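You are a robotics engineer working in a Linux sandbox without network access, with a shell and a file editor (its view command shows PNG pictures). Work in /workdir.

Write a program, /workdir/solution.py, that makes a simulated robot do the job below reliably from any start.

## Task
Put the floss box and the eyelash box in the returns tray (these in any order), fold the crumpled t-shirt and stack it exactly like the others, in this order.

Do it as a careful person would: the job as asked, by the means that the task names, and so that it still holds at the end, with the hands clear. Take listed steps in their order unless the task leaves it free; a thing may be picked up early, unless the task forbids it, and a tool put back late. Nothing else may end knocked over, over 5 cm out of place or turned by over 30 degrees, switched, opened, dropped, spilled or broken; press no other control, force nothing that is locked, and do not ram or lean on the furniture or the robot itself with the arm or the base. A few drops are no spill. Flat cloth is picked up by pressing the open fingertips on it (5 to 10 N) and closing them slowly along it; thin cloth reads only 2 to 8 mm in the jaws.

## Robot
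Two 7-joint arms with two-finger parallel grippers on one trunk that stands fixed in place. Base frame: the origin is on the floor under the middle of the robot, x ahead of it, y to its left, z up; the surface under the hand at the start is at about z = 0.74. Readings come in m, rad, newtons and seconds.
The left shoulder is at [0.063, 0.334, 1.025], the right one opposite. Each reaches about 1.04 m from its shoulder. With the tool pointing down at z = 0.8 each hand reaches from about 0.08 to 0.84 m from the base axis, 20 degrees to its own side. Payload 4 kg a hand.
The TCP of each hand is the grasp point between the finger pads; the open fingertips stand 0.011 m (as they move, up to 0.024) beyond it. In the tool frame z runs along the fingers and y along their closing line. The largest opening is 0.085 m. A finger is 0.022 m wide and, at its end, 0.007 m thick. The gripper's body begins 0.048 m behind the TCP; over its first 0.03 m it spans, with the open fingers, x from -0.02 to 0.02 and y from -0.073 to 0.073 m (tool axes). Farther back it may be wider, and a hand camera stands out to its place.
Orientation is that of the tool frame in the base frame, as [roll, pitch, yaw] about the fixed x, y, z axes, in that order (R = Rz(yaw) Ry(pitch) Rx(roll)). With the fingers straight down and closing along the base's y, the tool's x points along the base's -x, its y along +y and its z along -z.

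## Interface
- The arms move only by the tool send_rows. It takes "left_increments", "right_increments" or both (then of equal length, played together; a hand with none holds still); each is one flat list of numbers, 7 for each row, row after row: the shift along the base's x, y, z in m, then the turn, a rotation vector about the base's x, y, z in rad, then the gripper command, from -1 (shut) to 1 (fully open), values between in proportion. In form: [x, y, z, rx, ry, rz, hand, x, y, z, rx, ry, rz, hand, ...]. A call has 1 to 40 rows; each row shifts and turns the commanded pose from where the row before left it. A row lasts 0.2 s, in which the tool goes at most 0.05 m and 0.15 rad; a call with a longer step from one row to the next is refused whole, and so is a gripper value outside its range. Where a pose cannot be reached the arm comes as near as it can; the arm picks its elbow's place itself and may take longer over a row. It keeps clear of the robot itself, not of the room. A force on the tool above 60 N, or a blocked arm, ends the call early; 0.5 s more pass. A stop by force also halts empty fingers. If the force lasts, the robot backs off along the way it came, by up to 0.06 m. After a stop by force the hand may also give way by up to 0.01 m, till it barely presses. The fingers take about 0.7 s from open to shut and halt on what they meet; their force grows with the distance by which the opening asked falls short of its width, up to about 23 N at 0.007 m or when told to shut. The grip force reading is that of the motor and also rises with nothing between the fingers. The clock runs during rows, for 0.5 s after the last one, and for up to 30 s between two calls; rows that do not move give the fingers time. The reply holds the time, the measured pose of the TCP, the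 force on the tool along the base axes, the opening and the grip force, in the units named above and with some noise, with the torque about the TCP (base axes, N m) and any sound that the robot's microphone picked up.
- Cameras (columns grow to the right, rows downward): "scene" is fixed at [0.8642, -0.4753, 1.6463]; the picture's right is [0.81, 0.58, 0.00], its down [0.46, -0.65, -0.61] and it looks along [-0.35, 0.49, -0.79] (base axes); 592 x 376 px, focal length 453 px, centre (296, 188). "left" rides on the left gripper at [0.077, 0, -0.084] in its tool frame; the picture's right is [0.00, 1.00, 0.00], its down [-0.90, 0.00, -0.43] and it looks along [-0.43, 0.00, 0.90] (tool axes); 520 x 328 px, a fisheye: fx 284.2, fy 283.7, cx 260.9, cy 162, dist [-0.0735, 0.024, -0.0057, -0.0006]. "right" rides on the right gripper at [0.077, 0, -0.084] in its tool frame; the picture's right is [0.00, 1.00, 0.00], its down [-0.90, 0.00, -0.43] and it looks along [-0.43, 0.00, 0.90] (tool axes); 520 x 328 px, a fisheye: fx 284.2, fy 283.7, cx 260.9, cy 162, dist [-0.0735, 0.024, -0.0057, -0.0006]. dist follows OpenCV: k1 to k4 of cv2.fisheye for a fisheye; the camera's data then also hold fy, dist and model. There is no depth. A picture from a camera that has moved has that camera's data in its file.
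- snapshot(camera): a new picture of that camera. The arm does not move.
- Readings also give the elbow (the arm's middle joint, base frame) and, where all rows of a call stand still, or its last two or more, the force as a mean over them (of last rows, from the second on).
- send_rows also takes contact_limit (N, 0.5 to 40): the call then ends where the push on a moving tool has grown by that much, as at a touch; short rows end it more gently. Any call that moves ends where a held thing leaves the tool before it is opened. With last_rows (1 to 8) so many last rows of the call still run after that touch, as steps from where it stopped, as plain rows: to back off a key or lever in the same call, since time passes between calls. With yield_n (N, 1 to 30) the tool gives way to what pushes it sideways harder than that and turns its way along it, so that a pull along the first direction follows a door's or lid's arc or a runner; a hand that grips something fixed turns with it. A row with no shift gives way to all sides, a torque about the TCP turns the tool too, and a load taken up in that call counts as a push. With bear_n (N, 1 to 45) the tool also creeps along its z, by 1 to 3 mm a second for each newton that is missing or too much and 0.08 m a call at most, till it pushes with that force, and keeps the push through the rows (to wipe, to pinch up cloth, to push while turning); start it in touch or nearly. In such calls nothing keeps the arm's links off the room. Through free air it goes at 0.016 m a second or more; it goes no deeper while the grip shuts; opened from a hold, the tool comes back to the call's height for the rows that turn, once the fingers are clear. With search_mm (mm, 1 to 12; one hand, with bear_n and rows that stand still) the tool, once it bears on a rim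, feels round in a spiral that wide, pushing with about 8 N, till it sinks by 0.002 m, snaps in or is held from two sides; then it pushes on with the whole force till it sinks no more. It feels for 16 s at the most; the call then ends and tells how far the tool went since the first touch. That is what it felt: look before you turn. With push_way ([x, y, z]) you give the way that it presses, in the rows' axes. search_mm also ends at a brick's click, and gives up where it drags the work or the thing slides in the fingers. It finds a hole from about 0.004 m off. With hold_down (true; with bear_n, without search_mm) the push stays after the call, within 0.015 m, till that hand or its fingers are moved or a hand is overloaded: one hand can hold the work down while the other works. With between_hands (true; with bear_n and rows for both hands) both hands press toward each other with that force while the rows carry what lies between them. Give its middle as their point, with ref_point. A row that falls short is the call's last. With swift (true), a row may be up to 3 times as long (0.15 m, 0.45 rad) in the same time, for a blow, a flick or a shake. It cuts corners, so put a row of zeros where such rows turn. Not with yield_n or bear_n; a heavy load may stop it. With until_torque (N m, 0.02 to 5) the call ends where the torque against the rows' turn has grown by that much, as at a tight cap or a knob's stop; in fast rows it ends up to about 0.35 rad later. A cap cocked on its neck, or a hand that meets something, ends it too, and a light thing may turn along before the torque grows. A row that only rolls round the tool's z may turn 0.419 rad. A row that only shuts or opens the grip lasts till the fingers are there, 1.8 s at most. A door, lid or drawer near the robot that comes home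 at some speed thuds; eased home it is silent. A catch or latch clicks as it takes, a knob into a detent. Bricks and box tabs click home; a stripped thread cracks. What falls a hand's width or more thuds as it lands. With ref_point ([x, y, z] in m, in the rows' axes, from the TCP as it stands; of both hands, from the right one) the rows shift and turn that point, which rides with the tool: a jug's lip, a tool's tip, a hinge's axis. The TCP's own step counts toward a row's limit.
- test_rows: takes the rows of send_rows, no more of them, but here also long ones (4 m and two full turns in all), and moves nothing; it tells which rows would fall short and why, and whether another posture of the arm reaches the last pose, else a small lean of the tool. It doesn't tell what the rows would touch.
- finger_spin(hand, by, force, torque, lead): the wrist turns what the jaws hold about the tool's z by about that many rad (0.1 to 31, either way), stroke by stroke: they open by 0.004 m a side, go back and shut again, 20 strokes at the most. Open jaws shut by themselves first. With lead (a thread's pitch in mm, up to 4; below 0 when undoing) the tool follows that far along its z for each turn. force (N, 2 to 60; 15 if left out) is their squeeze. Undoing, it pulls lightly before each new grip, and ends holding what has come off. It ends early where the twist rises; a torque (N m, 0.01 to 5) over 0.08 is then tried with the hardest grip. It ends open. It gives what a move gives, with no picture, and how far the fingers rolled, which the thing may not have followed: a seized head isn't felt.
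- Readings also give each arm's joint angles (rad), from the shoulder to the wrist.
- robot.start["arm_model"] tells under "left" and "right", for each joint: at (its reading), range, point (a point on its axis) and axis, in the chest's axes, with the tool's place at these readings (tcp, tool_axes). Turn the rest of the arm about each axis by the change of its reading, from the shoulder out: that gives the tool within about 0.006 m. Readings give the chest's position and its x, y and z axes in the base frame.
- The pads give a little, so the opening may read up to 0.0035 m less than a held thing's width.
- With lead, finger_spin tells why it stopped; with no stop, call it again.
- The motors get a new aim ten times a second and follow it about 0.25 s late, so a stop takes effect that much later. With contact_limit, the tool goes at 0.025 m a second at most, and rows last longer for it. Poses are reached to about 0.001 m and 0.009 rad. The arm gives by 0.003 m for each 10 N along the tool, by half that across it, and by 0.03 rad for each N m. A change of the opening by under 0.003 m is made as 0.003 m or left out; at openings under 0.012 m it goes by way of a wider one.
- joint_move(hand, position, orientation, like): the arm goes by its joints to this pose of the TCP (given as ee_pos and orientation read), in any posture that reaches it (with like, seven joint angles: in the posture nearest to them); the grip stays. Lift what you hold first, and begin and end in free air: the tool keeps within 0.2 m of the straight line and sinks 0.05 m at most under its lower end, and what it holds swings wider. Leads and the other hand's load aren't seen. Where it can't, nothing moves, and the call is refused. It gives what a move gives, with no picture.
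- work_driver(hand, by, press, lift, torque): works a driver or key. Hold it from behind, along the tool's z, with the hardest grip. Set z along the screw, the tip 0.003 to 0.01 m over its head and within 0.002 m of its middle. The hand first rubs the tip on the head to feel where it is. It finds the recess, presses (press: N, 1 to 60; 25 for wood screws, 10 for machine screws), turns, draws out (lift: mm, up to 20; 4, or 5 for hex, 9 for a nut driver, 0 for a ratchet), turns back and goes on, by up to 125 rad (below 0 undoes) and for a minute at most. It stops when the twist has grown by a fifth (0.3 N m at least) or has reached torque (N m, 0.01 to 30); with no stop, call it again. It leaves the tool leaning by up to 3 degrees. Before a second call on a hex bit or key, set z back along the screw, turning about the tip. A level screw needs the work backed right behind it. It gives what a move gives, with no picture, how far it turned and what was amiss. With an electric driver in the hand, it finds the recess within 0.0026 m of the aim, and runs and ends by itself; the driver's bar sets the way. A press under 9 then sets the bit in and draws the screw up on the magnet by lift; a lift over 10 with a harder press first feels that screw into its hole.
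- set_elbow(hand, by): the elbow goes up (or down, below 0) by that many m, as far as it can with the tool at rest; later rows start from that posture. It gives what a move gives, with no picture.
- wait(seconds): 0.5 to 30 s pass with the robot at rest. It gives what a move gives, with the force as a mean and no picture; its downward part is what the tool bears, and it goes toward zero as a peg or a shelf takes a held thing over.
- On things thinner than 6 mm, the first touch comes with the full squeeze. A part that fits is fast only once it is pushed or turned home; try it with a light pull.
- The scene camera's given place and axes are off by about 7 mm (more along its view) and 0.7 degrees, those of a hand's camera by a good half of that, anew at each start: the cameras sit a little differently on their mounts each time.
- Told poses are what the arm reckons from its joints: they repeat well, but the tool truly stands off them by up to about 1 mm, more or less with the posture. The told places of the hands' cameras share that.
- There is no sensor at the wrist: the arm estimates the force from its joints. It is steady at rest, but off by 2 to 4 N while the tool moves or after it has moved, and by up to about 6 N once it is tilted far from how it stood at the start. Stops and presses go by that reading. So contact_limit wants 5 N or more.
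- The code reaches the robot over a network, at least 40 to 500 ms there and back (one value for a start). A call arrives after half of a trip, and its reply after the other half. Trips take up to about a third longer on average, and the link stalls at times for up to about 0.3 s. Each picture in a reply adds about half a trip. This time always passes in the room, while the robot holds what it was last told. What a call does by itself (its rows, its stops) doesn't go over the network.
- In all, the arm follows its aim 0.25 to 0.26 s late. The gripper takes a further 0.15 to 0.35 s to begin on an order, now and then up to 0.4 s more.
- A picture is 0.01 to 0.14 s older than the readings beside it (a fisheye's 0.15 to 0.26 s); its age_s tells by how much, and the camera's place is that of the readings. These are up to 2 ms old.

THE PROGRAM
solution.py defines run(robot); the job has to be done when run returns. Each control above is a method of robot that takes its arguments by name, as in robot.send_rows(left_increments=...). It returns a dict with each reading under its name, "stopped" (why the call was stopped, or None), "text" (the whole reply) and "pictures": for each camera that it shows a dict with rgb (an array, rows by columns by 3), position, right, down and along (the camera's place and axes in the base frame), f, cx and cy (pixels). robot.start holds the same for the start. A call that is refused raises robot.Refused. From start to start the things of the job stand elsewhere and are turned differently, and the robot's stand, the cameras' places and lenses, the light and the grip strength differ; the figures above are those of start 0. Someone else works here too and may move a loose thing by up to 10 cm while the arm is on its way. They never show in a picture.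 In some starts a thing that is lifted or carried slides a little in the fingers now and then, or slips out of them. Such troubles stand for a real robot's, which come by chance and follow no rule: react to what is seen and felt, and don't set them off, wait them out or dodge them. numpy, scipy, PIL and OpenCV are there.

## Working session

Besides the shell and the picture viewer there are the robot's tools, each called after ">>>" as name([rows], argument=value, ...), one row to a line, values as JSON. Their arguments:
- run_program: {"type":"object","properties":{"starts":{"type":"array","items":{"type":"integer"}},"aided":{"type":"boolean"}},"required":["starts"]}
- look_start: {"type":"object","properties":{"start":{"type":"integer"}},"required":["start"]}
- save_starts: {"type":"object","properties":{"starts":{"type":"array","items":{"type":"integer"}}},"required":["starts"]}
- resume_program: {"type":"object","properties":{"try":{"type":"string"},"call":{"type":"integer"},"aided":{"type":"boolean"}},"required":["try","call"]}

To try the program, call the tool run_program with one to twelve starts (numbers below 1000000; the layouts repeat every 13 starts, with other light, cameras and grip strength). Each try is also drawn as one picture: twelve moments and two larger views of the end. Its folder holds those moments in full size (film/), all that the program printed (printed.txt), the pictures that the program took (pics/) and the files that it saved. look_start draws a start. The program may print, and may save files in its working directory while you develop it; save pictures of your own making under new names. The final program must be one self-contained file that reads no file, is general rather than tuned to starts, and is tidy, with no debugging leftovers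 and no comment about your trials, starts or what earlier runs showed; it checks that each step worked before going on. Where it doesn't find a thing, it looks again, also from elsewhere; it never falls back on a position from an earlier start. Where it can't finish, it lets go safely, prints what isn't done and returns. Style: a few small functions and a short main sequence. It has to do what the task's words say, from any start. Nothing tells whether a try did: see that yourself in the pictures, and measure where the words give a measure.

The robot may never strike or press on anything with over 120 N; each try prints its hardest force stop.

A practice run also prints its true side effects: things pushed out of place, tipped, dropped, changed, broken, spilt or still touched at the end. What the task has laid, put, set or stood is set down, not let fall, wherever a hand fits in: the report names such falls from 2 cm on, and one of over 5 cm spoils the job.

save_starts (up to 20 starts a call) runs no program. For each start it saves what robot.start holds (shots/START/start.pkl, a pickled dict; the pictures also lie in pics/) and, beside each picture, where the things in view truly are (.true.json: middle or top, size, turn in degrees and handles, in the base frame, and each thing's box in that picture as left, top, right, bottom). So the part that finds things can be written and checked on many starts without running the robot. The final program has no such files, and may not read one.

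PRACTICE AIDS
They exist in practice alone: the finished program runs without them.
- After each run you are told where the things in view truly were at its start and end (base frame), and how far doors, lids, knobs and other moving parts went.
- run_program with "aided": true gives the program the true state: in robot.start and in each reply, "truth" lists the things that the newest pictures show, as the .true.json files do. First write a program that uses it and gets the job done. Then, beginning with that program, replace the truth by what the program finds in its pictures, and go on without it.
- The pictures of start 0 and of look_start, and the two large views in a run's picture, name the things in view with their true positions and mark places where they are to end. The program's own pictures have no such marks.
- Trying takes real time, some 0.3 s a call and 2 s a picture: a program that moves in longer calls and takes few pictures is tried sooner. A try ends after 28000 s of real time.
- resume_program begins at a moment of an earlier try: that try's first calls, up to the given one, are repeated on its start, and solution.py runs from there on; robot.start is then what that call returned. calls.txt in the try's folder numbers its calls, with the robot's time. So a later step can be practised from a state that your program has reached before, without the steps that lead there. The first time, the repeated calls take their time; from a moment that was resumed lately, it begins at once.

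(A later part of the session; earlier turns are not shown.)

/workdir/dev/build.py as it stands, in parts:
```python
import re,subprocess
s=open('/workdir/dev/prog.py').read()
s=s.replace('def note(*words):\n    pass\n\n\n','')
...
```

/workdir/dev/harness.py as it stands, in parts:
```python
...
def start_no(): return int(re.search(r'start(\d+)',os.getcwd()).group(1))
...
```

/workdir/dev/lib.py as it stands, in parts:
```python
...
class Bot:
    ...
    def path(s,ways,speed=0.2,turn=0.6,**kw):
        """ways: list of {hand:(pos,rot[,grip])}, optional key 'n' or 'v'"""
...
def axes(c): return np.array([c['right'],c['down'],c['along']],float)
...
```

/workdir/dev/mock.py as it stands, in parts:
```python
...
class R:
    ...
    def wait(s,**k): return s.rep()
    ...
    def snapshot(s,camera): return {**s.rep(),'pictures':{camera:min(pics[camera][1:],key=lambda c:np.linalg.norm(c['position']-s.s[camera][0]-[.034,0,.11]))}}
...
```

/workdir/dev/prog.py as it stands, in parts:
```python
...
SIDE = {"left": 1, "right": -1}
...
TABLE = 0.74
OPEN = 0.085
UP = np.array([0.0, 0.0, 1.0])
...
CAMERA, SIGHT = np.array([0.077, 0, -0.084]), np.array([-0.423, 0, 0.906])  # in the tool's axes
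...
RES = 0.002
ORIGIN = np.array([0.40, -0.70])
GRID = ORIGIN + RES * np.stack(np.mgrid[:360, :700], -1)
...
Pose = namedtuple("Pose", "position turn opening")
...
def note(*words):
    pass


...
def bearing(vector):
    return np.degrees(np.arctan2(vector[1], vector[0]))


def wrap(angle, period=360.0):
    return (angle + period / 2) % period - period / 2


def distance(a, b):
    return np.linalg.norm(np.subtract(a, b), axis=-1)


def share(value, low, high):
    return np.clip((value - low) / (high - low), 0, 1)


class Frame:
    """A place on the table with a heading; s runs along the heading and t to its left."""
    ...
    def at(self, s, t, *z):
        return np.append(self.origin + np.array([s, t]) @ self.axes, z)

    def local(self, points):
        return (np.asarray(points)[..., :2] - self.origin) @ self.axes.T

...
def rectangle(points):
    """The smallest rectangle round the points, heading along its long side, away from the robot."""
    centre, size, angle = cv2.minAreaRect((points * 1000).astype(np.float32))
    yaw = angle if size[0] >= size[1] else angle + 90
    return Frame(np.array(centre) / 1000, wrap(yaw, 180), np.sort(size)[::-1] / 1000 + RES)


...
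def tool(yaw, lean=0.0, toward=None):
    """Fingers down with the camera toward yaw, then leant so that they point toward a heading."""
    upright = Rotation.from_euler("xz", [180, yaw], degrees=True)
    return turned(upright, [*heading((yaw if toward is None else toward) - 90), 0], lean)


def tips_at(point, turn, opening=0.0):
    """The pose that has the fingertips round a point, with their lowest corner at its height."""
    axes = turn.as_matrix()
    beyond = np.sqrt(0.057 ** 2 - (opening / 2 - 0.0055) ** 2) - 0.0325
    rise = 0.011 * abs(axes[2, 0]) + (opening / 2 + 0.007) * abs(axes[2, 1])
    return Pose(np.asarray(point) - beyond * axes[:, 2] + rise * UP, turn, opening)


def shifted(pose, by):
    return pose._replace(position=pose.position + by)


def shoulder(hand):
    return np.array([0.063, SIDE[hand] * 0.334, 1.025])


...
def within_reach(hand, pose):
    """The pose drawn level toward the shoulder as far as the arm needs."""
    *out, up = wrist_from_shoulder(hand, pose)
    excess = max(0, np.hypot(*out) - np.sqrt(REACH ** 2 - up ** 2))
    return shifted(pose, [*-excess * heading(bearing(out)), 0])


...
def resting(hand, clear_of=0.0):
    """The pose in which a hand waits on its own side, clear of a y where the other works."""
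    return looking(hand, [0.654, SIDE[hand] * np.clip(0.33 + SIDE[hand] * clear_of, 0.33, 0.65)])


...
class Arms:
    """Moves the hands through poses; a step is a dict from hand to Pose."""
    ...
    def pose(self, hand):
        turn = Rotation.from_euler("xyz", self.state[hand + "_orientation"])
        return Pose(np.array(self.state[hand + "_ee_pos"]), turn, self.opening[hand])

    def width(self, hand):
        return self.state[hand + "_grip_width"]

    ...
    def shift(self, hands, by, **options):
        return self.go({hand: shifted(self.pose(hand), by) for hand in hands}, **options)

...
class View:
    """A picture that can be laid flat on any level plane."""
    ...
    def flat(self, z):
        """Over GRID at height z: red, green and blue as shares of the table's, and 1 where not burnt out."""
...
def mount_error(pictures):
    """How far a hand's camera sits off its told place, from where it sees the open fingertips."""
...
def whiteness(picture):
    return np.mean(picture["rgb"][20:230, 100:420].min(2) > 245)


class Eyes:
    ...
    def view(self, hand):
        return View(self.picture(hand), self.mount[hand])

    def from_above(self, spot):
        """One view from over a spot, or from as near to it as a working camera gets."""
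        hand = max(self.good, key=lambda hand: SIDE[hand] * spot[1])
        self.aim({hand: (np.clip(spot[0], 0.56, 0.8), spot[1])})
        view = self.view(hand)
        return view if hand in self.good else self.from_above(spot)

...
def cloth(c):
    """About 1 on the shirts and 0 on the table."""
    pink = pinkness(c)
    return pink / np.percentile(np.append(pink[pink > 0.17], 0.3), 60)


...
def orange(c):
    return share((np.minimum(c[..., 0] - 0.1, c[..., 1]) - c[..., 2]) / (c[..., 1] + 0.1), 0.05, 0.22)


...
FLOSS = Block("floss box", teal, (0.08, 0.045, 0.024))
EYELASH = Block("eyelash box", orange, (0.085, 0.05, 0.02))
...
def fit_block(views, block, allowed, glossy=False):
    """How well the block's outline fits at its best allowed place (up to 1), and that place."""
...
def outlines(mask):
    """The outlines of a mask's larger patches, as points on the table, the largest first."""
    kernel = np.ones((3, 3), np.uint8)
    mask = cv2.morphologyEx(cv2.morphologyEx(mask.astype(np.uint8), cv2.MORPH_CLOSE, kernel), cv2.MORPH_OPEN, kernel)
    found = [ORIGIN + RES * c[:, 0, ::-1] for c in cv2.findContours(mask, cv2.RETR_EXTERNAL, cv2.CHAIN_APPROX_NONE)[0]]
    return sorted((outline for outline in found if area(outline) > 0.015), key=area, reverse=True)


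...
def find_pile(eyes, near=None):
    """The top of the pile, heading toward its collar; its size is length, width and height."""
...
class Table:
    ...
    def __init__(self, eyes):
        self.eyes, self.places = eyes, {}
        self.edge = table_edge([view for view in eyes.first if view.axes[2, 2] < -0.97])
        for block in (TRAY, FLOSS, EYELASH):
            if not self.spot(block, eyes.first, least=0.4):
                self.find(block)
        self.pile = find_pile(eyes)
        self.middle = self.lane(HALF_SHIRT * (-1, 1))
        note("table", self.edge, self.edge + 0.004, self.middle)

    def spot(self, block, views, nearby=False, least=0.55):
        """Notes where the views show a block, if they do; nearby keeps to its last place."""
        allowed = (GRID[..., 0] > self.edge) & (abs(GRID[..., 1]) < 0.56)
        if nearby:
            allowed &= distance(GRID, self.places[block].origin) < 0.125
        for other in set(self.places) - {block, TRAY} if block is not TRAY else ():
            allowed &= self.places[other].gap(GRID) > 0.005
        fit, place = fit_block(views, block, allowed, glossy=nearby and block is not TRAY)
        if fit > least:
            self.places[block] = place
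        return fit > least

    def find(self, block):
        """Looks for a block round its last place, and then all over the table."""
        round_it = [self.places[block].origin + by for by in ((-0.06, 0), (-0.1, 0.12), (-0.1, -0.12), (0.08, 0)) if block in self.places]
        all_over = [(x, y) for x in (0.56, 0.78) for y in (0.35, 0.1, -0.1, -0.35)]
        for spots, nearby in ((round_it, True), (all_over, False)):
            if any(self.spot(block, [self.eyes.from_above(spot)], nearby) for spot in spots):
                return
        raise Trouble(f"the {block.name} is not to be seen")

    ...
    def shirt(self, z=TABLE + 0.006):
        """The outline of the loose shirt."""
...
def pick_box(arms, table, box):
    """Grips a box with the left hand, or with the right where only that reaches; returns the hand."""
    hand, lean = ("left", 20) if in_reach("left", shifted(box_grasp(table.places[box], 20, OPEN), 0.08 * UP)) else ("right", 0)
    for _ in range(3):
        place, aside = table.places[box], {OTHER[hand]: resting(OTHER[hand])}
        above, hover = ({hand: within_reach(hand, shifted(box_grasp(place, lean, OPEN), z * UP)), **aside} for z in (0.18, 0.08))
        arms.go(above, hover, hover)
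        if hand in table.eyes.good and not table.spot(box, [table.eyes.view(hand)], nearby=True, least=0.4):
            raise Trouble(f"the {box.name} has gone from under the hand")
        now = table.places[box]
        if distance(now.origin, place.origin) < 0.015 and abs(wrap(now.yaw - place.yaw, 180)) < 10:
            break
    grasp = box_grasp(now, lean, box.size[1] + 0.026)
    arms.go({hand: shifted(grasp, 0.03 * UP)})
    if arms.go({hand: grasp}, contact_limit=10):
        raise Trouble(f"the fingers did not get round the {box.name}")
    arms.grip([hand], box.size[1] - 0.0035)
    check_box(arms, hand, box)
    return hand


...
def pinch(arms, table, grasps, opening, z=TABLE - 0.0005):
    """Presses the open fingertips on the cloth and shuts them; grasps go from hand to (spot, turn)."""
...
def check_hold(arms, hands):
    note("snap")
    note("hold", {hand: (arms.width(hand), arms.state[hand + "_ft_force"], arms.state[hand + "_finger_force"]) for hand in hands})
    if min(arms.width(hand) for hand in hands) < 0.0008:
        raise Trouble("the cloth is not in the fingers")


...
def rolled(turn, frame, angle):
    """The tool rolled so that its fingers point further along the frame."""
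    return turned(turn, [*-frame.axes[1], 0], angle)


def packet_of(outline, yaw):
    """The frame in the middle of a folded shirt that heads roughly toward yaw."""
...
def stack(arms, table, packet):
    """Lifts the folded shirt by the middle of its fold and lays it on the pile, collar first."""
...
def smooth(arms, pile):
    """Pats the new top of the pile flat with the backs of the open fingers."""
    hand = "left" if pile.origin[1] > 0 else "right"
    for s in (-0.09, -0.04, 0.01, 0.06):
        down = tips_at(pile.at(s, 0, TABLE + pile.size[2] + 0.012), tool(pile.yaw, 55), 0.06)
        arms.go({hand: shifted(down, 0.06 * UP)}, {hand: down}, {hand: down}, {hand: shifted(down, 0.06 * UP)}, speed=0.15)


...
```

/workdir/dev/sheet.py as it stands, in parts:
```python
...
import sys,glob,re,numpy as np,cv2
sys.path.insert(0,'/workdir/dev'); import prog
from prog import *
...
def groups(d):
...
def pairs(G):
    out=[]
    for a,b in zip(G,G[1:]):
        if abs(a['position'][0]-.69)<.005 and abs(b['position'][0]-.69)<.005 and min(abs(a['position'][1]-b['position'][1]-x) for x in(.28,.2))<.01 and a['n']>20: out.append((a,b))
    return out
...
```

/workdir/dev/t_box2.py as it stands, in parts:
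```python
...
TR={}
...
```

View /workdir/tmp/z.png

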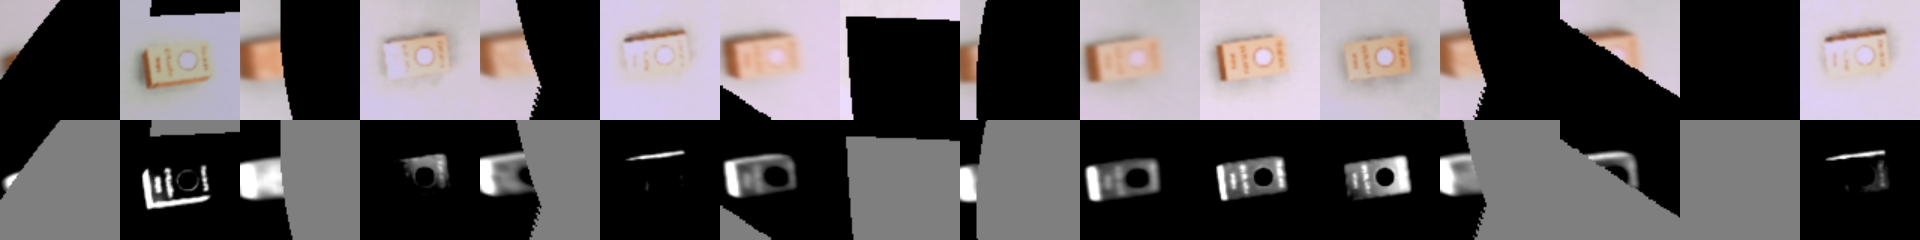

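```bash
cd /workdir; cat > dev/t_box3.py <<'E'
import sys,pickle; sys.path.insert(0,'dev')
from sheet import *
from t_box2 import TR
from multiprocessing import Pool
def mk(k,lo,hi,off):
    return (lambda c: share((np.minimum(c[...,2]-off,k*c[...,1])-c[...,0])/(c[...,1]+.1),lo,hi), lambda c: share((np.minimum(c[...,0]-off,k*c[...,1])-c[...,2])/(c[...,1]+.1),lo,hi))
F={'old':(teal,orange),'a':mk(1.12,.05,.15,0),'b':mk(1.08,.04,.12,0),'c':mk(1.12,.07,.18,0)}
def job(d):
    k=int(d.split('start')[-1]); T=TR[k%13]; G=groups(d)[:8]
    if len(G)<8: return None
    V=[View(p) for p in G if whiteness(p)<.5]; out={}
    allowed=(GRID[...,0]>.496)&(abs(GRID[...,1])<.56)
    for n,f in F.items():
        for b,col in zip((FLOSS,EYELASH),f):
            b=b._replace(colour=col); dd=distance(GRID,T[b.name]['centre'][:2])
            a,pl=fit_block(V,b,allowed&(dd<.04)); w,pw=fit_block(V,b,allowed&(dd>.06))
            one=[fit_block([v],b,allowed&(dd<.04))[0] for v in V if distance(v.position[:2],T[b.name]['centre'][:2])<.16 and v.position[2]>1.15][:1]
            out[n,b.name]=(a,w,distance(pl.origin,T[b.name]['centre'][:2]),abs(wrap(pl.yaw-T[b.name]['yaw']-90,180)),one[0] if one else np.nan,*pw.origin)
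    return k,out
if __name__=='__main__':
    cv2.setNumThreads(1)
    D={int(d.split('start')[-1]):d for d in sorted(glob.glob('runs/03[3-7]_*'))}
    R=[r for r in Pool(2).map(job,list(D.values())) if r]; pickle.dump(R,open('tmp/box3.pkl','wb')); print(len(R))
    for key in R[0][1]:
        a=np.array([r[1][key] for r in R]); K=np.array([r[0] for r in R]); o=np.argsort(a[:,0])[:4]; w=np.argsort(-a[:,1])[:3]
        print(key,'true min',[(int(K[i]),float(a[i,0].round(2))) for i in o],'false max',[(int(K[i]),float(a[i,1].round(2)),a[i,5:].round(2).tolist()) for i in w],'err',np.percentile(a[:,2],[50,100]).round(3),np.percentile(a[:,3],[50,100]),'one',np.sort(a[:,4])[:5].round(2))
E
time python3 dev/t_box3.py
```

```text
48
('old', 'floss box') true min [(37, 0.47), (10, 0.47), (269, 0.48), (32, 0.48)] false max [(401, 0.32, [1.12, 0.31]), (20, 0.32, [1.12, 0.31]), (29, 0.32, [1.12, 0.31])] err [0.01  0.034] [ 2. 88.] one [0.   0.   0.02 0.03 0.03]
('old', 'eyelash box') true min [(411, 0.35), (20, 0.41), (27, 0.42), (405, 0.44)] false max [(36, 0.59, [0.5, 0.5]), (29, 0.44, [0.5, 0.5]), (20, 0.38, [0.5, 0.52])] err [0.006 0.027] [ 1. 89.] one [0.   0.   0.   0.   0.02]
('a', 'floss box') true min [(37, 0.47), (401, 0.47), (25, 0.48), (3, 0.49)] false max [(49, 0.42, [0.71, 0.55]), (36, 0.4, [0.68, 0.54]), (401, 0.32, [1.12, 0.31])] err [0.011 0.029] [ 2. 88.] one [0.03 0.04 0.04 0.05 0.06]
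('a', 'eyelash box') true min [(0, 0.46), (411, 0.46), (11, 0.47), (29, 0.47)] false max [(37, 0.58, [0.81, -0.35]), (36, 0.57, [0.5, 0.49]), (50, 0.57, [0.81, -0.35])] err [0.024 0.036] [67.5 90. ] one [0.06 0.06 0.06 0.08 0.08]
('b', 'floss box') true min [(60, 0.47), (25, 0.47), (31, 0.47), (37, 0.48)] false max [(49, 0.41, [0.7, 0.55]), (36, 0.39, [0.68, 0.54]), (401, 0.32, [1.12, 0.31])] err [0.012 0.031] [ 2.5 88. ] one [0.03 0.04 0.05 0.06 0.07]
('b', 'eyelash box') true min [(32, 0.45), (11, 0.46), (60, 0.46), (412, 0.46)] false max [(36, 0.61, [0.5, 0.49]), (37, 0.58, [0.81, -0.35]), (50, 0.58, [0.81, -0.35])] err [0.024 0.035] [73. 90.] one [0.06 0.06 0.07 0.08 0.08]
('c', 'floss box') true min [(25, 0.48), (269, 0.49), (50, 0.49), (401, 0.49)] false max [(36, 0.35, [0.69, 0.54]), (49, 0.33, [0.71, 0.55]), (401, 0.32, [1.12, 0.31])] err [0.009 0.029] [ 2. 85.] one [0.02 0.03 0.04 0.04 0.05]
('c', 'eyelash box') true min [(0, 0.45), (411, 0.46), (11, 0.46), (27, 0.47)] false max [(36, 0.61, [0.5, 0.5]), (4, 0.57, [0.87, -0.41]), (50, 0.56, [0.81, -0.35])] err [0.022 0.034] [28. 90.] one [0.03 0.03 0.03 0.08 0.08]
real	6m3.905s
user	11m26.386s
sys	0m23.968s
```

```bash
cd /workdir; cat > dev/t_box4.py <<'E'
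import sys,pickle; sys.path.insert(0,'dev')
from sheet import *
from t_box2 import TR
from t_box3 import mk
from multiprocessing import Pool
F={'old':(teal,orange),'c':mk(1.12,.07,.18,0),'d':mk(1.06,.05,.16,0),'e':mk(1.0,.03,.13,0)}
def job(d):
    k=int(d.split('start')[-1]); T=TR[k%13]; G=groups(d); out=[]
    for bi,b in enumerate((FLOSS,EYELASH)):
        c=np.array(T[b.name]['centre'][:2]); fr=Frame(c,T[b.name]['yaw']+90,b.size)
        # views from above taken before the box was first touched
        S=[]
        for p in G[8:]:
            if p['position'][2]<1.1 and distance(p['position'][:2],c)<.15: break
            if p['position'][2]>1.15 and distance(p['position'][:2],c)<.12: S.append(p)
        for p in S[:2]:
            v=View(p); L=[v.flat(TABLE+z) for z in (.004,b.size[2])]; row=[]
            for n,f in F.items():
                e=np.nan_to_num(np.min([f[bi](x) for x in L],0),nan=.5).astype(np.float32)
                half=int(.7*b.size[0]/RES)+5; cells=RES*np.stack(np.mgrid[-half:half+1,-half:half+1],-1); best=0
                for yaw in [fr.yaw+x for x in (0,45,90,135)]:
                    gap=Frame((0,0),yaw,b.size).gap(cells); i=share(gap,RES/2,-RES/2)*(gap>-.016); o=share(gap,-RES/2,RES/2)*(gap<.008)
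                    best=np.maximum(best,cv2.filter2D(e,-1,i/i.sum()-o/o.sum()))
                dd=distance(GRID,c); w=best*((dd>.06)&(GRID[...,0]>.496)&(abs(GRID[...,1])<.56)); row.append((best[dd<.02].max(),w.max(),*GRID[np.unravel_index(w.argmax(),w.shape)]))
            out.append((k,bi,row))
    return out
if __name__=='__main__':
    cv2.setNumThreads(1)
    D={int(d.split('start')[-1]):d for d in sorted(glob.glob('runs/03[3-7]_*'))}
    R=sum(Pool(2).map(job,list(D.values())),[]); print(len(R))
    for bi in (0,1):
      for j,n in enumerate(F):
        a=np.array([r[2][j] for r in R if r[1]==bi]); K=np.array([r[0] for r in R if r[1]==bi]); o=np.argsort(a[:,0])[:7]; w=np.argsort(-a[:,1])[:4]
        print(bi,n,'med',np.median(a[:,0]).round(2),'true min',[(int(K[i]),float(a[i,0].round(2))) for i in o],'false max',[(int(K[i]),float(a[i,1].round(2)),a[i,2:].round(2).tolist()) for i in w])
E
time python3 dev/t_box4.py
```

```text
103
0 old med 0.28 true min [(6, 0.0), (409, 0.0), (32, 0.0), (13, 0.0), (407, 0.01), (0, 0.01), (260, 0.01)] false max [(406, 0.25, [0.54, 0.46]), (29, 0.25, [0.54, 0.46]), (3, 0.25, [0.54, 0.46]), (1, 0.24, [0.56, 0.47])]
0 c med 0.38 true min [(6, 0.0), (409, 0.0), (32, 0.0), (13, 0.04), (407, 0.04), (260, 0.06), (0, 0.07)] false max [(406, 0.25, [0.54, 0.46]), (29, 0.25, [0.54, 0.46]), (3, 0.25, [0.54, 0.46]), (410, 0.25, [0.58, 0.35])]
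0 d med 0.37 true min [(6, 0.0), (409, 0.0), (32, 0.0), (13, 0.02), (407, 0.04), (260, 0.04), (0, 0.05)] false max [(406, 0.25, [0.54, 0.46]), (29, 0.25, [0.54, 0.46]), (3, 0.25, [0.54, 0.46]), (1, 0.24, [0.56, 0.47])]
0 e med 0.34 true min [(6, 0.0), (409, 0.0), (32, 0.0), (13, 0.01), (407, 0.02), (260, 0.02), (0, 0.03)] false max [(406, 0.25, [0.54, 0.46]), (29, 0.25, [0.54, 0.46]), (3, 0.25, [0.54, 0.46]), (1, 0.24, [0.56, 0.47])]
1 old med 0.84 true min [(411, 0.53), (260, 0.77), (405, 0.77), (404, 0.78), (2, 0.79), (27, 0.79), (408, 0.8)] false max [(32, 0.24, [0.82, -0.29]), (51, 0.22, [0.6, -0.35]), (29, 0.22, [0.62, -0.45]), (49, 0.21, [0.77, -0.46])]
1 c med 0.7 true min [(404, 0.52), (18, 0.56), (14, 0.58), (3, 0.6), (38, 0.61), (401, 0.62), (405, 0.63)] false max [(50, 0.47, [0.83, -0.37]), (401, 0.46, [0.83, -0.37]), (32, 0.46, [0.82, -0.29]), (409, 0.45, [0.82, -0.3])]
1 d med 0.74 true min [(404, 0.57), (18, 0.6), (14, 0.63), (401, 0.67), (38, 0.67), (3, 0.67), (43, 0.67)] false max [(32, 0.45, [0.82, -0.29]), (409, 0.44, [0.82, -0.3]), (50, 0.44, [0.83, -0.37]), (49, 0.44, [0.77, -0.47])]
1 e med 0.82 true min [(404, 0.67), (18, 0.7), (14, 0.72), (38, 0.74), (401, 0.75), (47, 0.75), (3, 0.75)] false max [(32, 0.44, [0.82, -0.29]), (49, 0.42, [0.77, -0.46]), (50, 0.42, [0.83, -0.37]), (409, 0.41, [0.82, -0.3])]
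real	0m21.553s
user	0m39.260s
sys	0m1.143s
```

```bash
cd /workdir; python3 - <<'E'
s=open('dev/prog.py').read()
def rep(a,b,n=1):
    global s
    assert s.count(a)==n,(s.count(a),a)
    s=s.replace(a,b)
rep('(c[..., 1] + 0.1), 0.05, 0.22)','(c[..., 1] + 0.1), 0.04, 0.18)')
rep('if not self.spot(block, eyes.first, least=0.4):','if not self.spot(block, eyes.first):')
rep('nearby=False, least=0.55):','nearby=False, least=0.4):')
rep('nearby=True, least=0.4):','nearby=True):')
rep('''        for spots, nearby in ((round_it, True), (all_over, False)):
            if any(self.spot(block, [self.eyes.from_above(spot)], nearby) for spot in spots):''','''        for spots, nearby, least in ((round_it, True, 0.55), (all_over, False, 0.4)):
            if any(self.spot(block, [self.eyes.from_above(spot)], nearby, least) for spot in spots):''')
open('dev/prog.py','w').write(s)
import cv2,glob,numpy as np
R=[]
for k in (14,33,36,37,38,43,60,260,269):
    fs=sorted(glob.glob(f'runs/036_start{k}/pics/*_scene.png'))[-5:]
    R.append(np.hstack([cv2.imread(f)[130:376,210:500] for f in fs]))
cv2.imwrite('tmp/z.png',np.vstack(R[:6]))
E
tail -22 runs/037_start409/calls.txt
```

```text
123 241.1 s snapshot
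124 241.4 s snapshot
125 243.9 s send_rows
126 244.1 s snapshot
127 246.1 s send_rows
128 246.3 s snapshot
129 250.9 s send_rows
130 252.6 s send_rows
131 254.2 s send_rows
132 257.1 s send_rows
133 259.8 s send_rows
134 264.1 s send_rows
135 266.8 s wait
136 270.7 s send_rows
137 272.2 s send_rows
138 273.4 s send_rows
139 277.9 s send_rows
140 280.4 s send_rows
141 283.1 s send_rows
142 285.8 s send_rows
143 289.3 s send_rows
144 289.5 s snapshot
```

View /workdir/tmp/z.png

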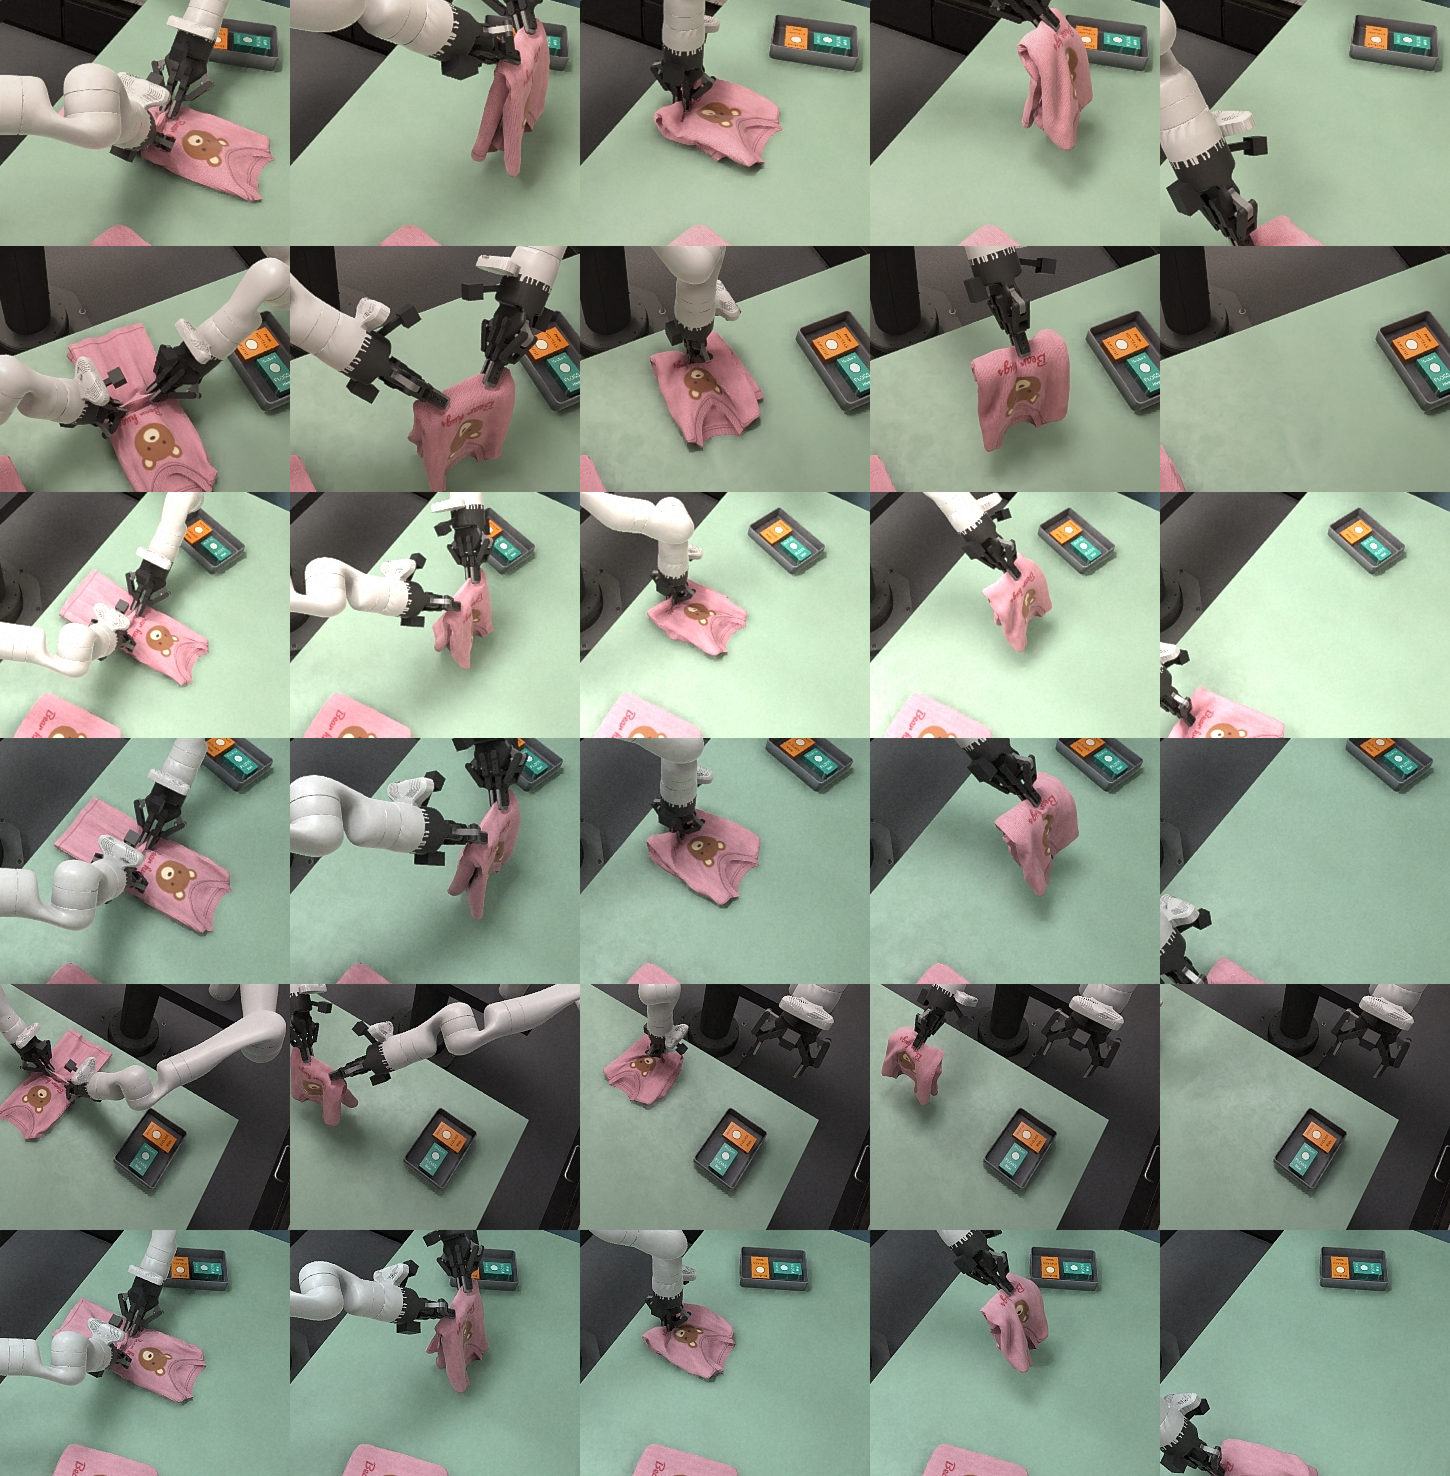

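```bash
cd /workdir; cp solution.py dev/sol_037.py; for k in 401 402 403 404 405 406 407 408 409 410 412; do echo -n "$k: "; grep -n wait runs/037_start$k/calls.txt | tr '\n' ' '; awk '{printf "%s%s ", $1, substr($4,1,2)}' runs/037_start$k/calls.txt | tr ' ' '\n' | tail -28 | head -17 | tr '\n' ' '; echo; done
cat > dev/exp.py <<'E'
"""experiments on stacking, resumed from an unaided run"""
import sys,glob,json,os; sys.path.insert(0,'/workdir/dev')
import prog,harness
from prog import *
from sheet import groups
PILE={0:(0.824,-0.273,-21),1:(0.821,-0.352,-17),2:(0.849,-0.242,10),3:(0.872,-0.253,-17),4:(0.856,-0.404,11),5:(0.808,-0.348,3),6:(0.801,-0.289,-8),7:(0.821,-0.31,2),8:(0.865,-0.284,-22),9:(0.845,-0.267,34),10:(0.76,-0.456,5),11:(0.807,-0.368,-5),12:(0.829,-0.346,-32)}
def restore(robot,run):
    k=harness.start_no(); G=groups(f'/workdir/runs/{run}_start{k}')
    arms=Arms(robot); arms.state.update(robot.wait(seconds=0.5))
    for h in SIDE: w=arms.width(h); arms.opening[h]=0 if w<0.012 else min(w,0.085)
    eyes=object.__new__(Eyes); eyes.arms=arms; eyes.burnt=dict.fromkeys(SIDE,0)
    eyes.mount={h:mount_error([p for p in G[:8] if p['f_'].endswith(h+'.png')]) for h in SIDE}
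    t=object.__new__(Table); t.eyes=eyes; t.edge=0.496; p=PILE[k%13]; t.pile=Frame(p[:2],p[2],(0.224,0.185,0.064))
    from sheet import pairs
    pp=pairs(G)[-1]; t.middle=(pp[0]['position'][1]+pp[1]['position'][1])/2
    return arms,t
SH=[]
def peek(table):
    SH.append(table.eyes.arms.robot.snapshot(camera='left')['pictures']['left']['rgb'][20:250,140:380,::-1]); cv2.imwrite('seq.png',np.hstack(SH))
def watcher(pile):
    spot=np.array([*pile.at(0.05,0),0.9]); yaw=bearing(spot[:2]-shoulder('left')[:2])-8; turn=tool(yaw,100)
    return within_reach('left',Pose(spot-turn.apply(CAMERA+0.36*SIGHT),turn,OPEN))
def final(table,tag):
    pile=table.pile; view=table.eyes.from_above(pile.origin); z=TABLE+pile.size[2]+0.02
    c=view.flat(z); o=outlines(cloth(c)>0.55); o=min(o,key=lambda o:distance(o.mean(0),pile.origin)); l=pile.local(o)
    prog.note('result',tag,l.min(0).round(3),l.max(0).round(3))
    g=np.stack(np.mgrid[0.15:-0.15:230j,0.15:-0.15:240j],-1)@pile.axes+pile.origin; m=((g-ORIGIN)/RES)[...,::-1].astype(np.float32)
    im=np.clip(np.nan_to_num(cv2.remap(np.ascontiguousarray(c[...,2::-1]),m,None,cv2.INTER_CUBIC))*160,0,255).astype(np.uint8)
    cv2.rectangle(im,(120-76,115-88),(120+76,115+88),(255,0,0),1); cv2.putText(im,tag,(2,12),0,.45,(255,0,0),1)
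    SH.append(im); cv2.imwrite('seq.png',np.hstack(SH))
def stack2(arms,table,packet,V,z0=TABLE-0.0005,watch=True):
    pile=table.pile; hand='right'; side,top,s=-1,TABLE+pile.size[2],V.get('back',0.016)-packet.size[0]/2
    def holding(frame,s,z,roll): return {hand:tips_at(frame.at(s,0,z),rolled(tool(frame.yaw-side*90),frame,roll))}
    o=V.get('o',0.05)
    arms.go({hand:holding(packet,s,z0+0.14,25)[hand]._replace(opening=o),'left':resting('left',packet.origin[1])})
    pinch(arms,table,{hand:(packet.at(s,0),tool(packet.yaw-side*90))},o,z0)
    arms.go(*(holding(packet,(s if i==0 else 0)+a,z0+b,r) for i,(a,b,r) in enumerate(V['lift'])),speed=V.get('vlift',0.15))
    check_hold(arms,[hand])
    if watch: peek(table)
    arms.go(*([holding(packet,0.07,top+0.26,V['carry'])] if z0<0.75 else []),holding(pile,V['way'][0][0],top+0.26,V['way'][0][2]),speed=0.15)
    if watch: arms.go({'left':watcher(pile)}); peek(table)
    else: arms.robot.wait(seconds=2)
    way=[holding(pile,a,top+b,r) for a,b,r in V['way']]
    if watch:
        for w in way: arms.go(w,speed=V.get('v',0.12)); peek(table)
    else: arms.go(*way,speed=V.get('v',0.12))
    check_hold(arms,[hand])
    loose={hand:shifted(arms.pose(hand),0.008*UP)._replace(opening=0.03)}
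    arms.go(loose,loose,speed=0.02)
    arms.shift([hand],[*-0.04*pile.axes[0],0.07])
BASE=dict(lift=[(0.03,0.10,30),(0.05,0.24,50)],carry=60,way=[(0.15,0.19,70),(0.04,0.1,55),(-0.088,0.012,35)])
def go(robot,run,V,pat=False):
    def entry(robot):
        arms,t=restore(robot,run); prog.note('V',V)
        packet=packet_of(t.shirt(TABLE+0.02),0); t.pile=find_pile(t.eyes,t.pile.origin)
        stack2(arms,t,packet,V,watch=V.get('watch',True))
        if pat: smooth(arms,t.pile)
        final(t,str(harness.start_no()))
    harness.go(robot,prog,entry)
E
cat > solution.py <<'E'
import sys; sys.path.insert(0,'/workdir/dev')
import exp
def run(robot):
    exp.go(robot,'037',exp.BASE)
E
python3 -c "
import sys; sys.path.insert(0,'dev')
import exp,prog
for k,p in exp.PILE.items():
    w=exp.watcher(prog.Frame(p[:2],p[2])); print(k,w.position.round(2),end='; ')
"
```

```text
401: 135:135 262.1 s wait 117se 118se 119se 120se 121se 122se 123sn 124sn 125se 126sn 127se 128sn 129se 130se 131se 132se 133se 
402: 135:135 283.8 s wait 117se 118se 119se 120se 121se 122se 123sn 124sn 125se 126sn 127se 128sn 129se 130se 131se 132se 133se 
403: 135:135 289.5 s wait 121se 122se 123sn 124sn 125se 126sn 127se 128sn 129se 130se 131se 132se 133se 134se 135wa 136se 137se 
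404: 142:142 264.6 s wait 124se 125se 126se 127se 128se 129se 130sn 131sn 132se 133sn 134se 135sn 136se 137se 138se 139se 140se 
405: 135:135 292.9 s wait 121se 122se 123sn 124sn 125se 126sn 127se 128sn 129se 130se 131se 132se 133se 134se 135wa 136se 137se 
406: 135:135 256.6 s wait 117se 118se 119se 120se 121se 122se 123sn 124sn 125se 126sn 127se 128sn 129se 130se 131se 132se 133se 
407: 141:141 290.3 s wait 123se 124se 125se 126se 127se 128se 129sn 130sn 131se 132sn 133se 134sn 135se 136se 137se 138se 139se 
408: 143:143 270.2 s wait 126se 127se 128se 129sn 130sn 131sn 132se 133sn 134se 135sn 136sn 137se 138se 139se 140se 141se 142se 
409: 135:135 266.8 s wait 117se 118se 119se 120se 121se 122se 123sn 124sn 125se 126sn 127se 128sn 129se 130se 131se 132se 133se 
410: 135:135 241.1 s wait 117se 118se 119se 120se 121se 122se 123sn 124sn 125se 126sn 127se 128sn 129se 130se 131se 132se 133se 
412: 136:136 291.5 s wait 122se 123se 124sn 125sn 126se 127sn 128se 129sn 130se 131se 132se 133se 134se 135se 136wa 137se 138se 
0 [ 0.7  -0.11  0.93]; 1 [ 0.7  -0.18  0.93]; 2 [ 0.71 -0.06  0.93]; 3 [ 0.74 -0.1   0.93]; 4 [ 0.74 -0.21  0.93]; 5 [ 0.69 -0.16  0.93]; 6 [ 0.68 -0.11  0.93]; 7 [ 0.7  -0.13  0.93]; 8 [ 0.73 -0.13  0.93]; 9 [ 0.7  -0.07  0.93]; 10 [ 0.66 -0.25  0.93]; 11 [ 0.69 -0.18  0.93]; 12 [ 0.71 -0.18  0.93]; 
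```

```bash
cd /workdir; sed -i 's/CAMERA+0.36\*SIGHT/CAMERA+0.46*SIGHT/; s/\[20:250,140:380,::-1\]/[35:215,166:354,::-1]/' dev/exp.py; python3 - <<'E'
s=open('/workdir/dev/exp.py').read()
s=s.replace("SH.append(table.eyes.arms.robot.snapshot(camera='left')['pictures']['left']['rgb'][35:215,166:354,::-1])","SH.append(cv2.resize(table.eyes.arms.robot.snapshot(camera='left')['pictures']['left']['rgb'][35:215,166:354,::-1],(240,230),interpolation=cv2.INTER_CUBIC))")
open('/workdir/dev/exp.py','w').write(s)
E
grep -n "def peek" -A2 dev/exp.py
```

```text
18:def peek(table):
19-    SH.append(cv2.resize(table.eyes.arms.robot.snapshot(camera='left')['pictures']['left']['rgb'][35:215,166:354,::-1],(240,230),interpolation=cv2.INTER_CUBIC)); cv2.imwrite('seq.png',np.hstack(SH))
20-def watcher(pile):
```

>>> resume_program(try="037_start412", call=123)

```text
start 412: the program ran to its end; ended at 312 s after 27 calls; force stops 0; side effects: none; picture: runs/038_start412/film.png
truly, at the start (base frame, m): floss box middle [0.563, 0.392, 0.752], turned 8.0 degrees; returns top [0.753, 0.48, 0.744], turned -81.0 degrees; eyelash box middle [0.567, -0.233, 0.75], turned 164.0 degrees; pink t-shirt middle [0.652, 0.161, 0.752], its own corners (two of the hem, then the upper outer ends) [[0.773, 0.264, 0.763], [0.6, 0.148, 0.771], [0.666, -0.083, 0.741], [0.511, 0.209, 0.753]], the middle of its top edge [0.708, 0.166, 0.742], 41% lying open; returns tray middle [0.753, 0.48, 0.76], turned -81.0 degrees
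truly, at the end (base frame, m): floss box middle [0.796, 0.489, 0.756], turned 99.0 degrees; returns top [0.753, 0.48, 0.744], turned -81.0 degrees; eyelash box middle [0.717, 0.477, 0.754], turned -171.0 degrees; pink t-shirt middle [0.845, -0.278, 0.82], its own corners (two of the hem, then the upper outer ends) [[0.886, -0.2, 0.818], [0.882, -0.246, 0.811], [0.864, -0.248, 0.835], [0.916, -0.252, 0.814]], the middle of its top edge [0.946, -0.236, 0.804], 27% lying open; folded pink t-shirt middle [0.846, -0.267, 0.792], turned -56.0 degrees; folded pink t-shirt middle [0.843, -0.272, 0.771], turned -55.0 degrees; folded pink t-shirt middle [0.852, -0.274, 0.75], turned -57.0 degrees; returns tray middle [0.753, 0.48, 0.76], turned -81.0 degrees
```

>>> resume_program(try="037_start409", call=122)

```text
start 409: the program ran to its end; ended at 287 s after 27 calls; force stops 0; side effects: none; picture: runs/039_start409/film.png
truly, at the start (base frame, m): floss box middle [0.574, 0.383, 0.752], turned -17.0 degrees; returns top [0.742, 0.448, 0.744], turned -115.0 degrees; eyelash box middle [0.598, -0.225, 0.75], turned 175.0 degrees; pink t-shirt middle [0.707, 0.141, 0.752], its own corners (two of the hem, then the upper outer ends) [[0.858, 0.189, 0.762], [0.654, 0.148, 0.771], [0.628, -0.091, 0.741], [0.595, 0.238, 0.753]], the middle of its top edge [0.761, 0.125, 0.742], 42% lying open; returns tray middle [0.742, 0.448, 0.76], turned -115.0 degrees; folded pink t-shirt middle [0.801, -0.289, 0.792], turned -98.0 degrees; folded pink t-shirt middle [0.8, -0.294, 0.771], turned -97.0 degrees; folded pink t-shirt middle [0.805, -0.303, 0.75], turned -99.0 degrees
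truly, at the end (base frame, m): floss box middle [0.781, 0.433, 0.756], turned 65.0 degrees; returns top [0.742, 0.448, 0.744], turned -115.0 degrees; eyelash box middle [0.706, 0.467, 0.754], turned -25.0 degrees; pink t-shirt middle [0.797, -0.286, 0.821], its own corners (two of the hem, then the upper outer ends) [[0.875, -0.272, 0.812], [0.855, -0.351, 0.806], [0.871, -0.273, 0.818], [0.852, -0.326, 0.825]], the middle of its top edge [0.902, -0.289, 0.804], 26% lying open; folded pink t-shirt middle [0.801, -0.289, 0.792], turned -98.0 degrees; folded pink t-shirt middle [0.8, -0.294, 0.771], turned -97.0 degrees; folded pink t-shirt middle [0.805, -0.303, 0.75], turned -99.0 degrees; returns tray middle [0.742, 0.448, 0.76], turned -115.0 degrees
```

```bash
cd /workdir; cat > dev/seq.py <<'E'
import sys,glob,cv2,numpy as np
R=[cv2.imread(f) for r in sys.argv[1:] for f in sorted(glob.glob(f'/workdir/runs/{r}_*/seq.png'))]; w=max(r.shape[1] for r in R)
cv2.imwrite('/workdir/tmp/z.png',np.vstack([np.pad(r,((0,0),(0,w-r.shape[1]),(0,0))) for r in R]))
E
python3 dev/seq.py 038 039; grep -hE "packet|pile|result|hold|end real" runs/03[89]_*/log.txt | cut -c1-200
```

```text
[4 266s] packet [0.679 0.126] -0.2 [0.236 0.206] 0.867 [0.178 0.182 0.182 0.19  0.194 0.194 0.2   0.202]
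[8 272s] pile [ 0.844 -0.269] 35.0 [0.225 0.184] 0.792 [0.101 0.109]
[12 283s] hold {'right': (0.008, [1.8, 0.1, 7.2], 21.7)}
[13 286s] hold {'right': (0.0068, [0.2, -0.4, -3.9], 18.2)}
[23 302s] hold {'right': (0.006, [-1.9, 1.0, -2.7], 16.9)}
[27 311s] result 412 [-0.12  -0.114] [0.122 0.087]
    pile=table.pile; arms=table.eyes.arms; top=p.TABLE+pile.size[2]
AttributeError: 'function' object has no attribute 'pile'
[27 311s] end real 280 None
[4 243s] packet [0.674 0.069] -0.4 [0.234 0.206] 0.872 [0.182 0.186 0.188 0.19  0.192 0.198 0.204 0.202]
[8 248s] pile [ 0.798 -0.291] -5.4 [0.223 0.184] 0.795 [0.101 0.108]
[12 260s] hold {'right': (0.0053, [0.7, 1.2, 7.6], 36.7)}
[13 264s] hold {'right': (0.0047, [-4.2, 0.8, 0.7], 36.6)}
[23 279s] hold {'right': (0.0047, [-2.4, 0.2, 2.4], 36.6)}
[27 286s] result 409 [-0.112 -0.104] [0.116 0.1  ]
    pile=table.pile; arms=table.eyes.arms; top=p.TABLE+pile.size[2]
AttributeError: 'function' object has no attribute 'pile'
[27 286s] end real 216 None
```

View /workdir/tmp/z.png

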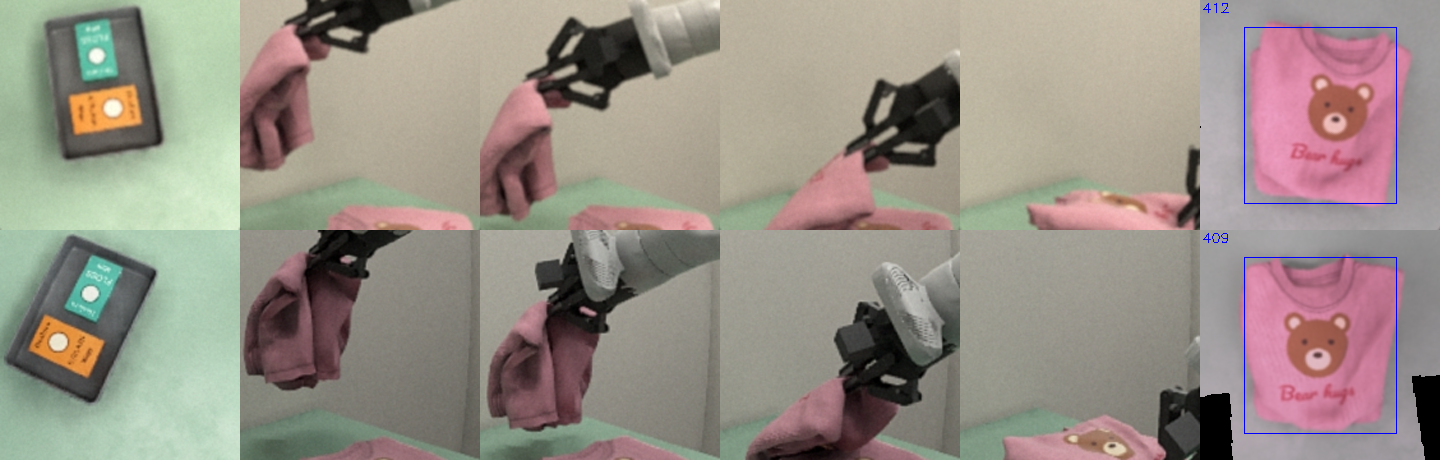

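```bash
cd /workdir; for k in 403 404 409 412; do ls runs/037_start$k/film | tail -4 | tr '\n' ' '; tail -9 runs/037_start$k/calls.txt | awk '{printf "%s ",$2}'; echo; done; python3 - <<'E'
import cv2,glob,numpy as np
R=[]
for k in (403,404,409,412):
    fs=sorted(glob.glob(f'runs/037_start{k}/film/*.png'))[-2:]
    R.append(np.hstack([cv2.imread(f) for f in fs])); print(R[-1].shape)
cv2.imwrite('tmp/z.png',np.vstack(R))
E
```

```text
08_192s.png 09_232s.png 10_279s.png 11_315s.png 303.2 305.5 307.8 310.2 310.6 311.9 313.0 314.1 315.1 
08_175s.png 09_205s.png 10_244s.png 11_284s.png 269.1 270.6 271.6 275.7 277.7 279.8 281.9 284.2 284.4 
08_181s.png 09_214s.png 10_254s.png 11_290s.png 270.7 272.2 273.4 277.9 280.4 283.1 285.8 289.3 289.5 
08_196s.png 09_233s.png 10_275s.png 11_319s.png 306.9 309.3 311.5 314.1 314.4 315.7 316.7 317.7 318.8 
(400, 1280, 3)
(400, 1280, 3)
(400, 1280, 3)
(400, 1280, 3)
```

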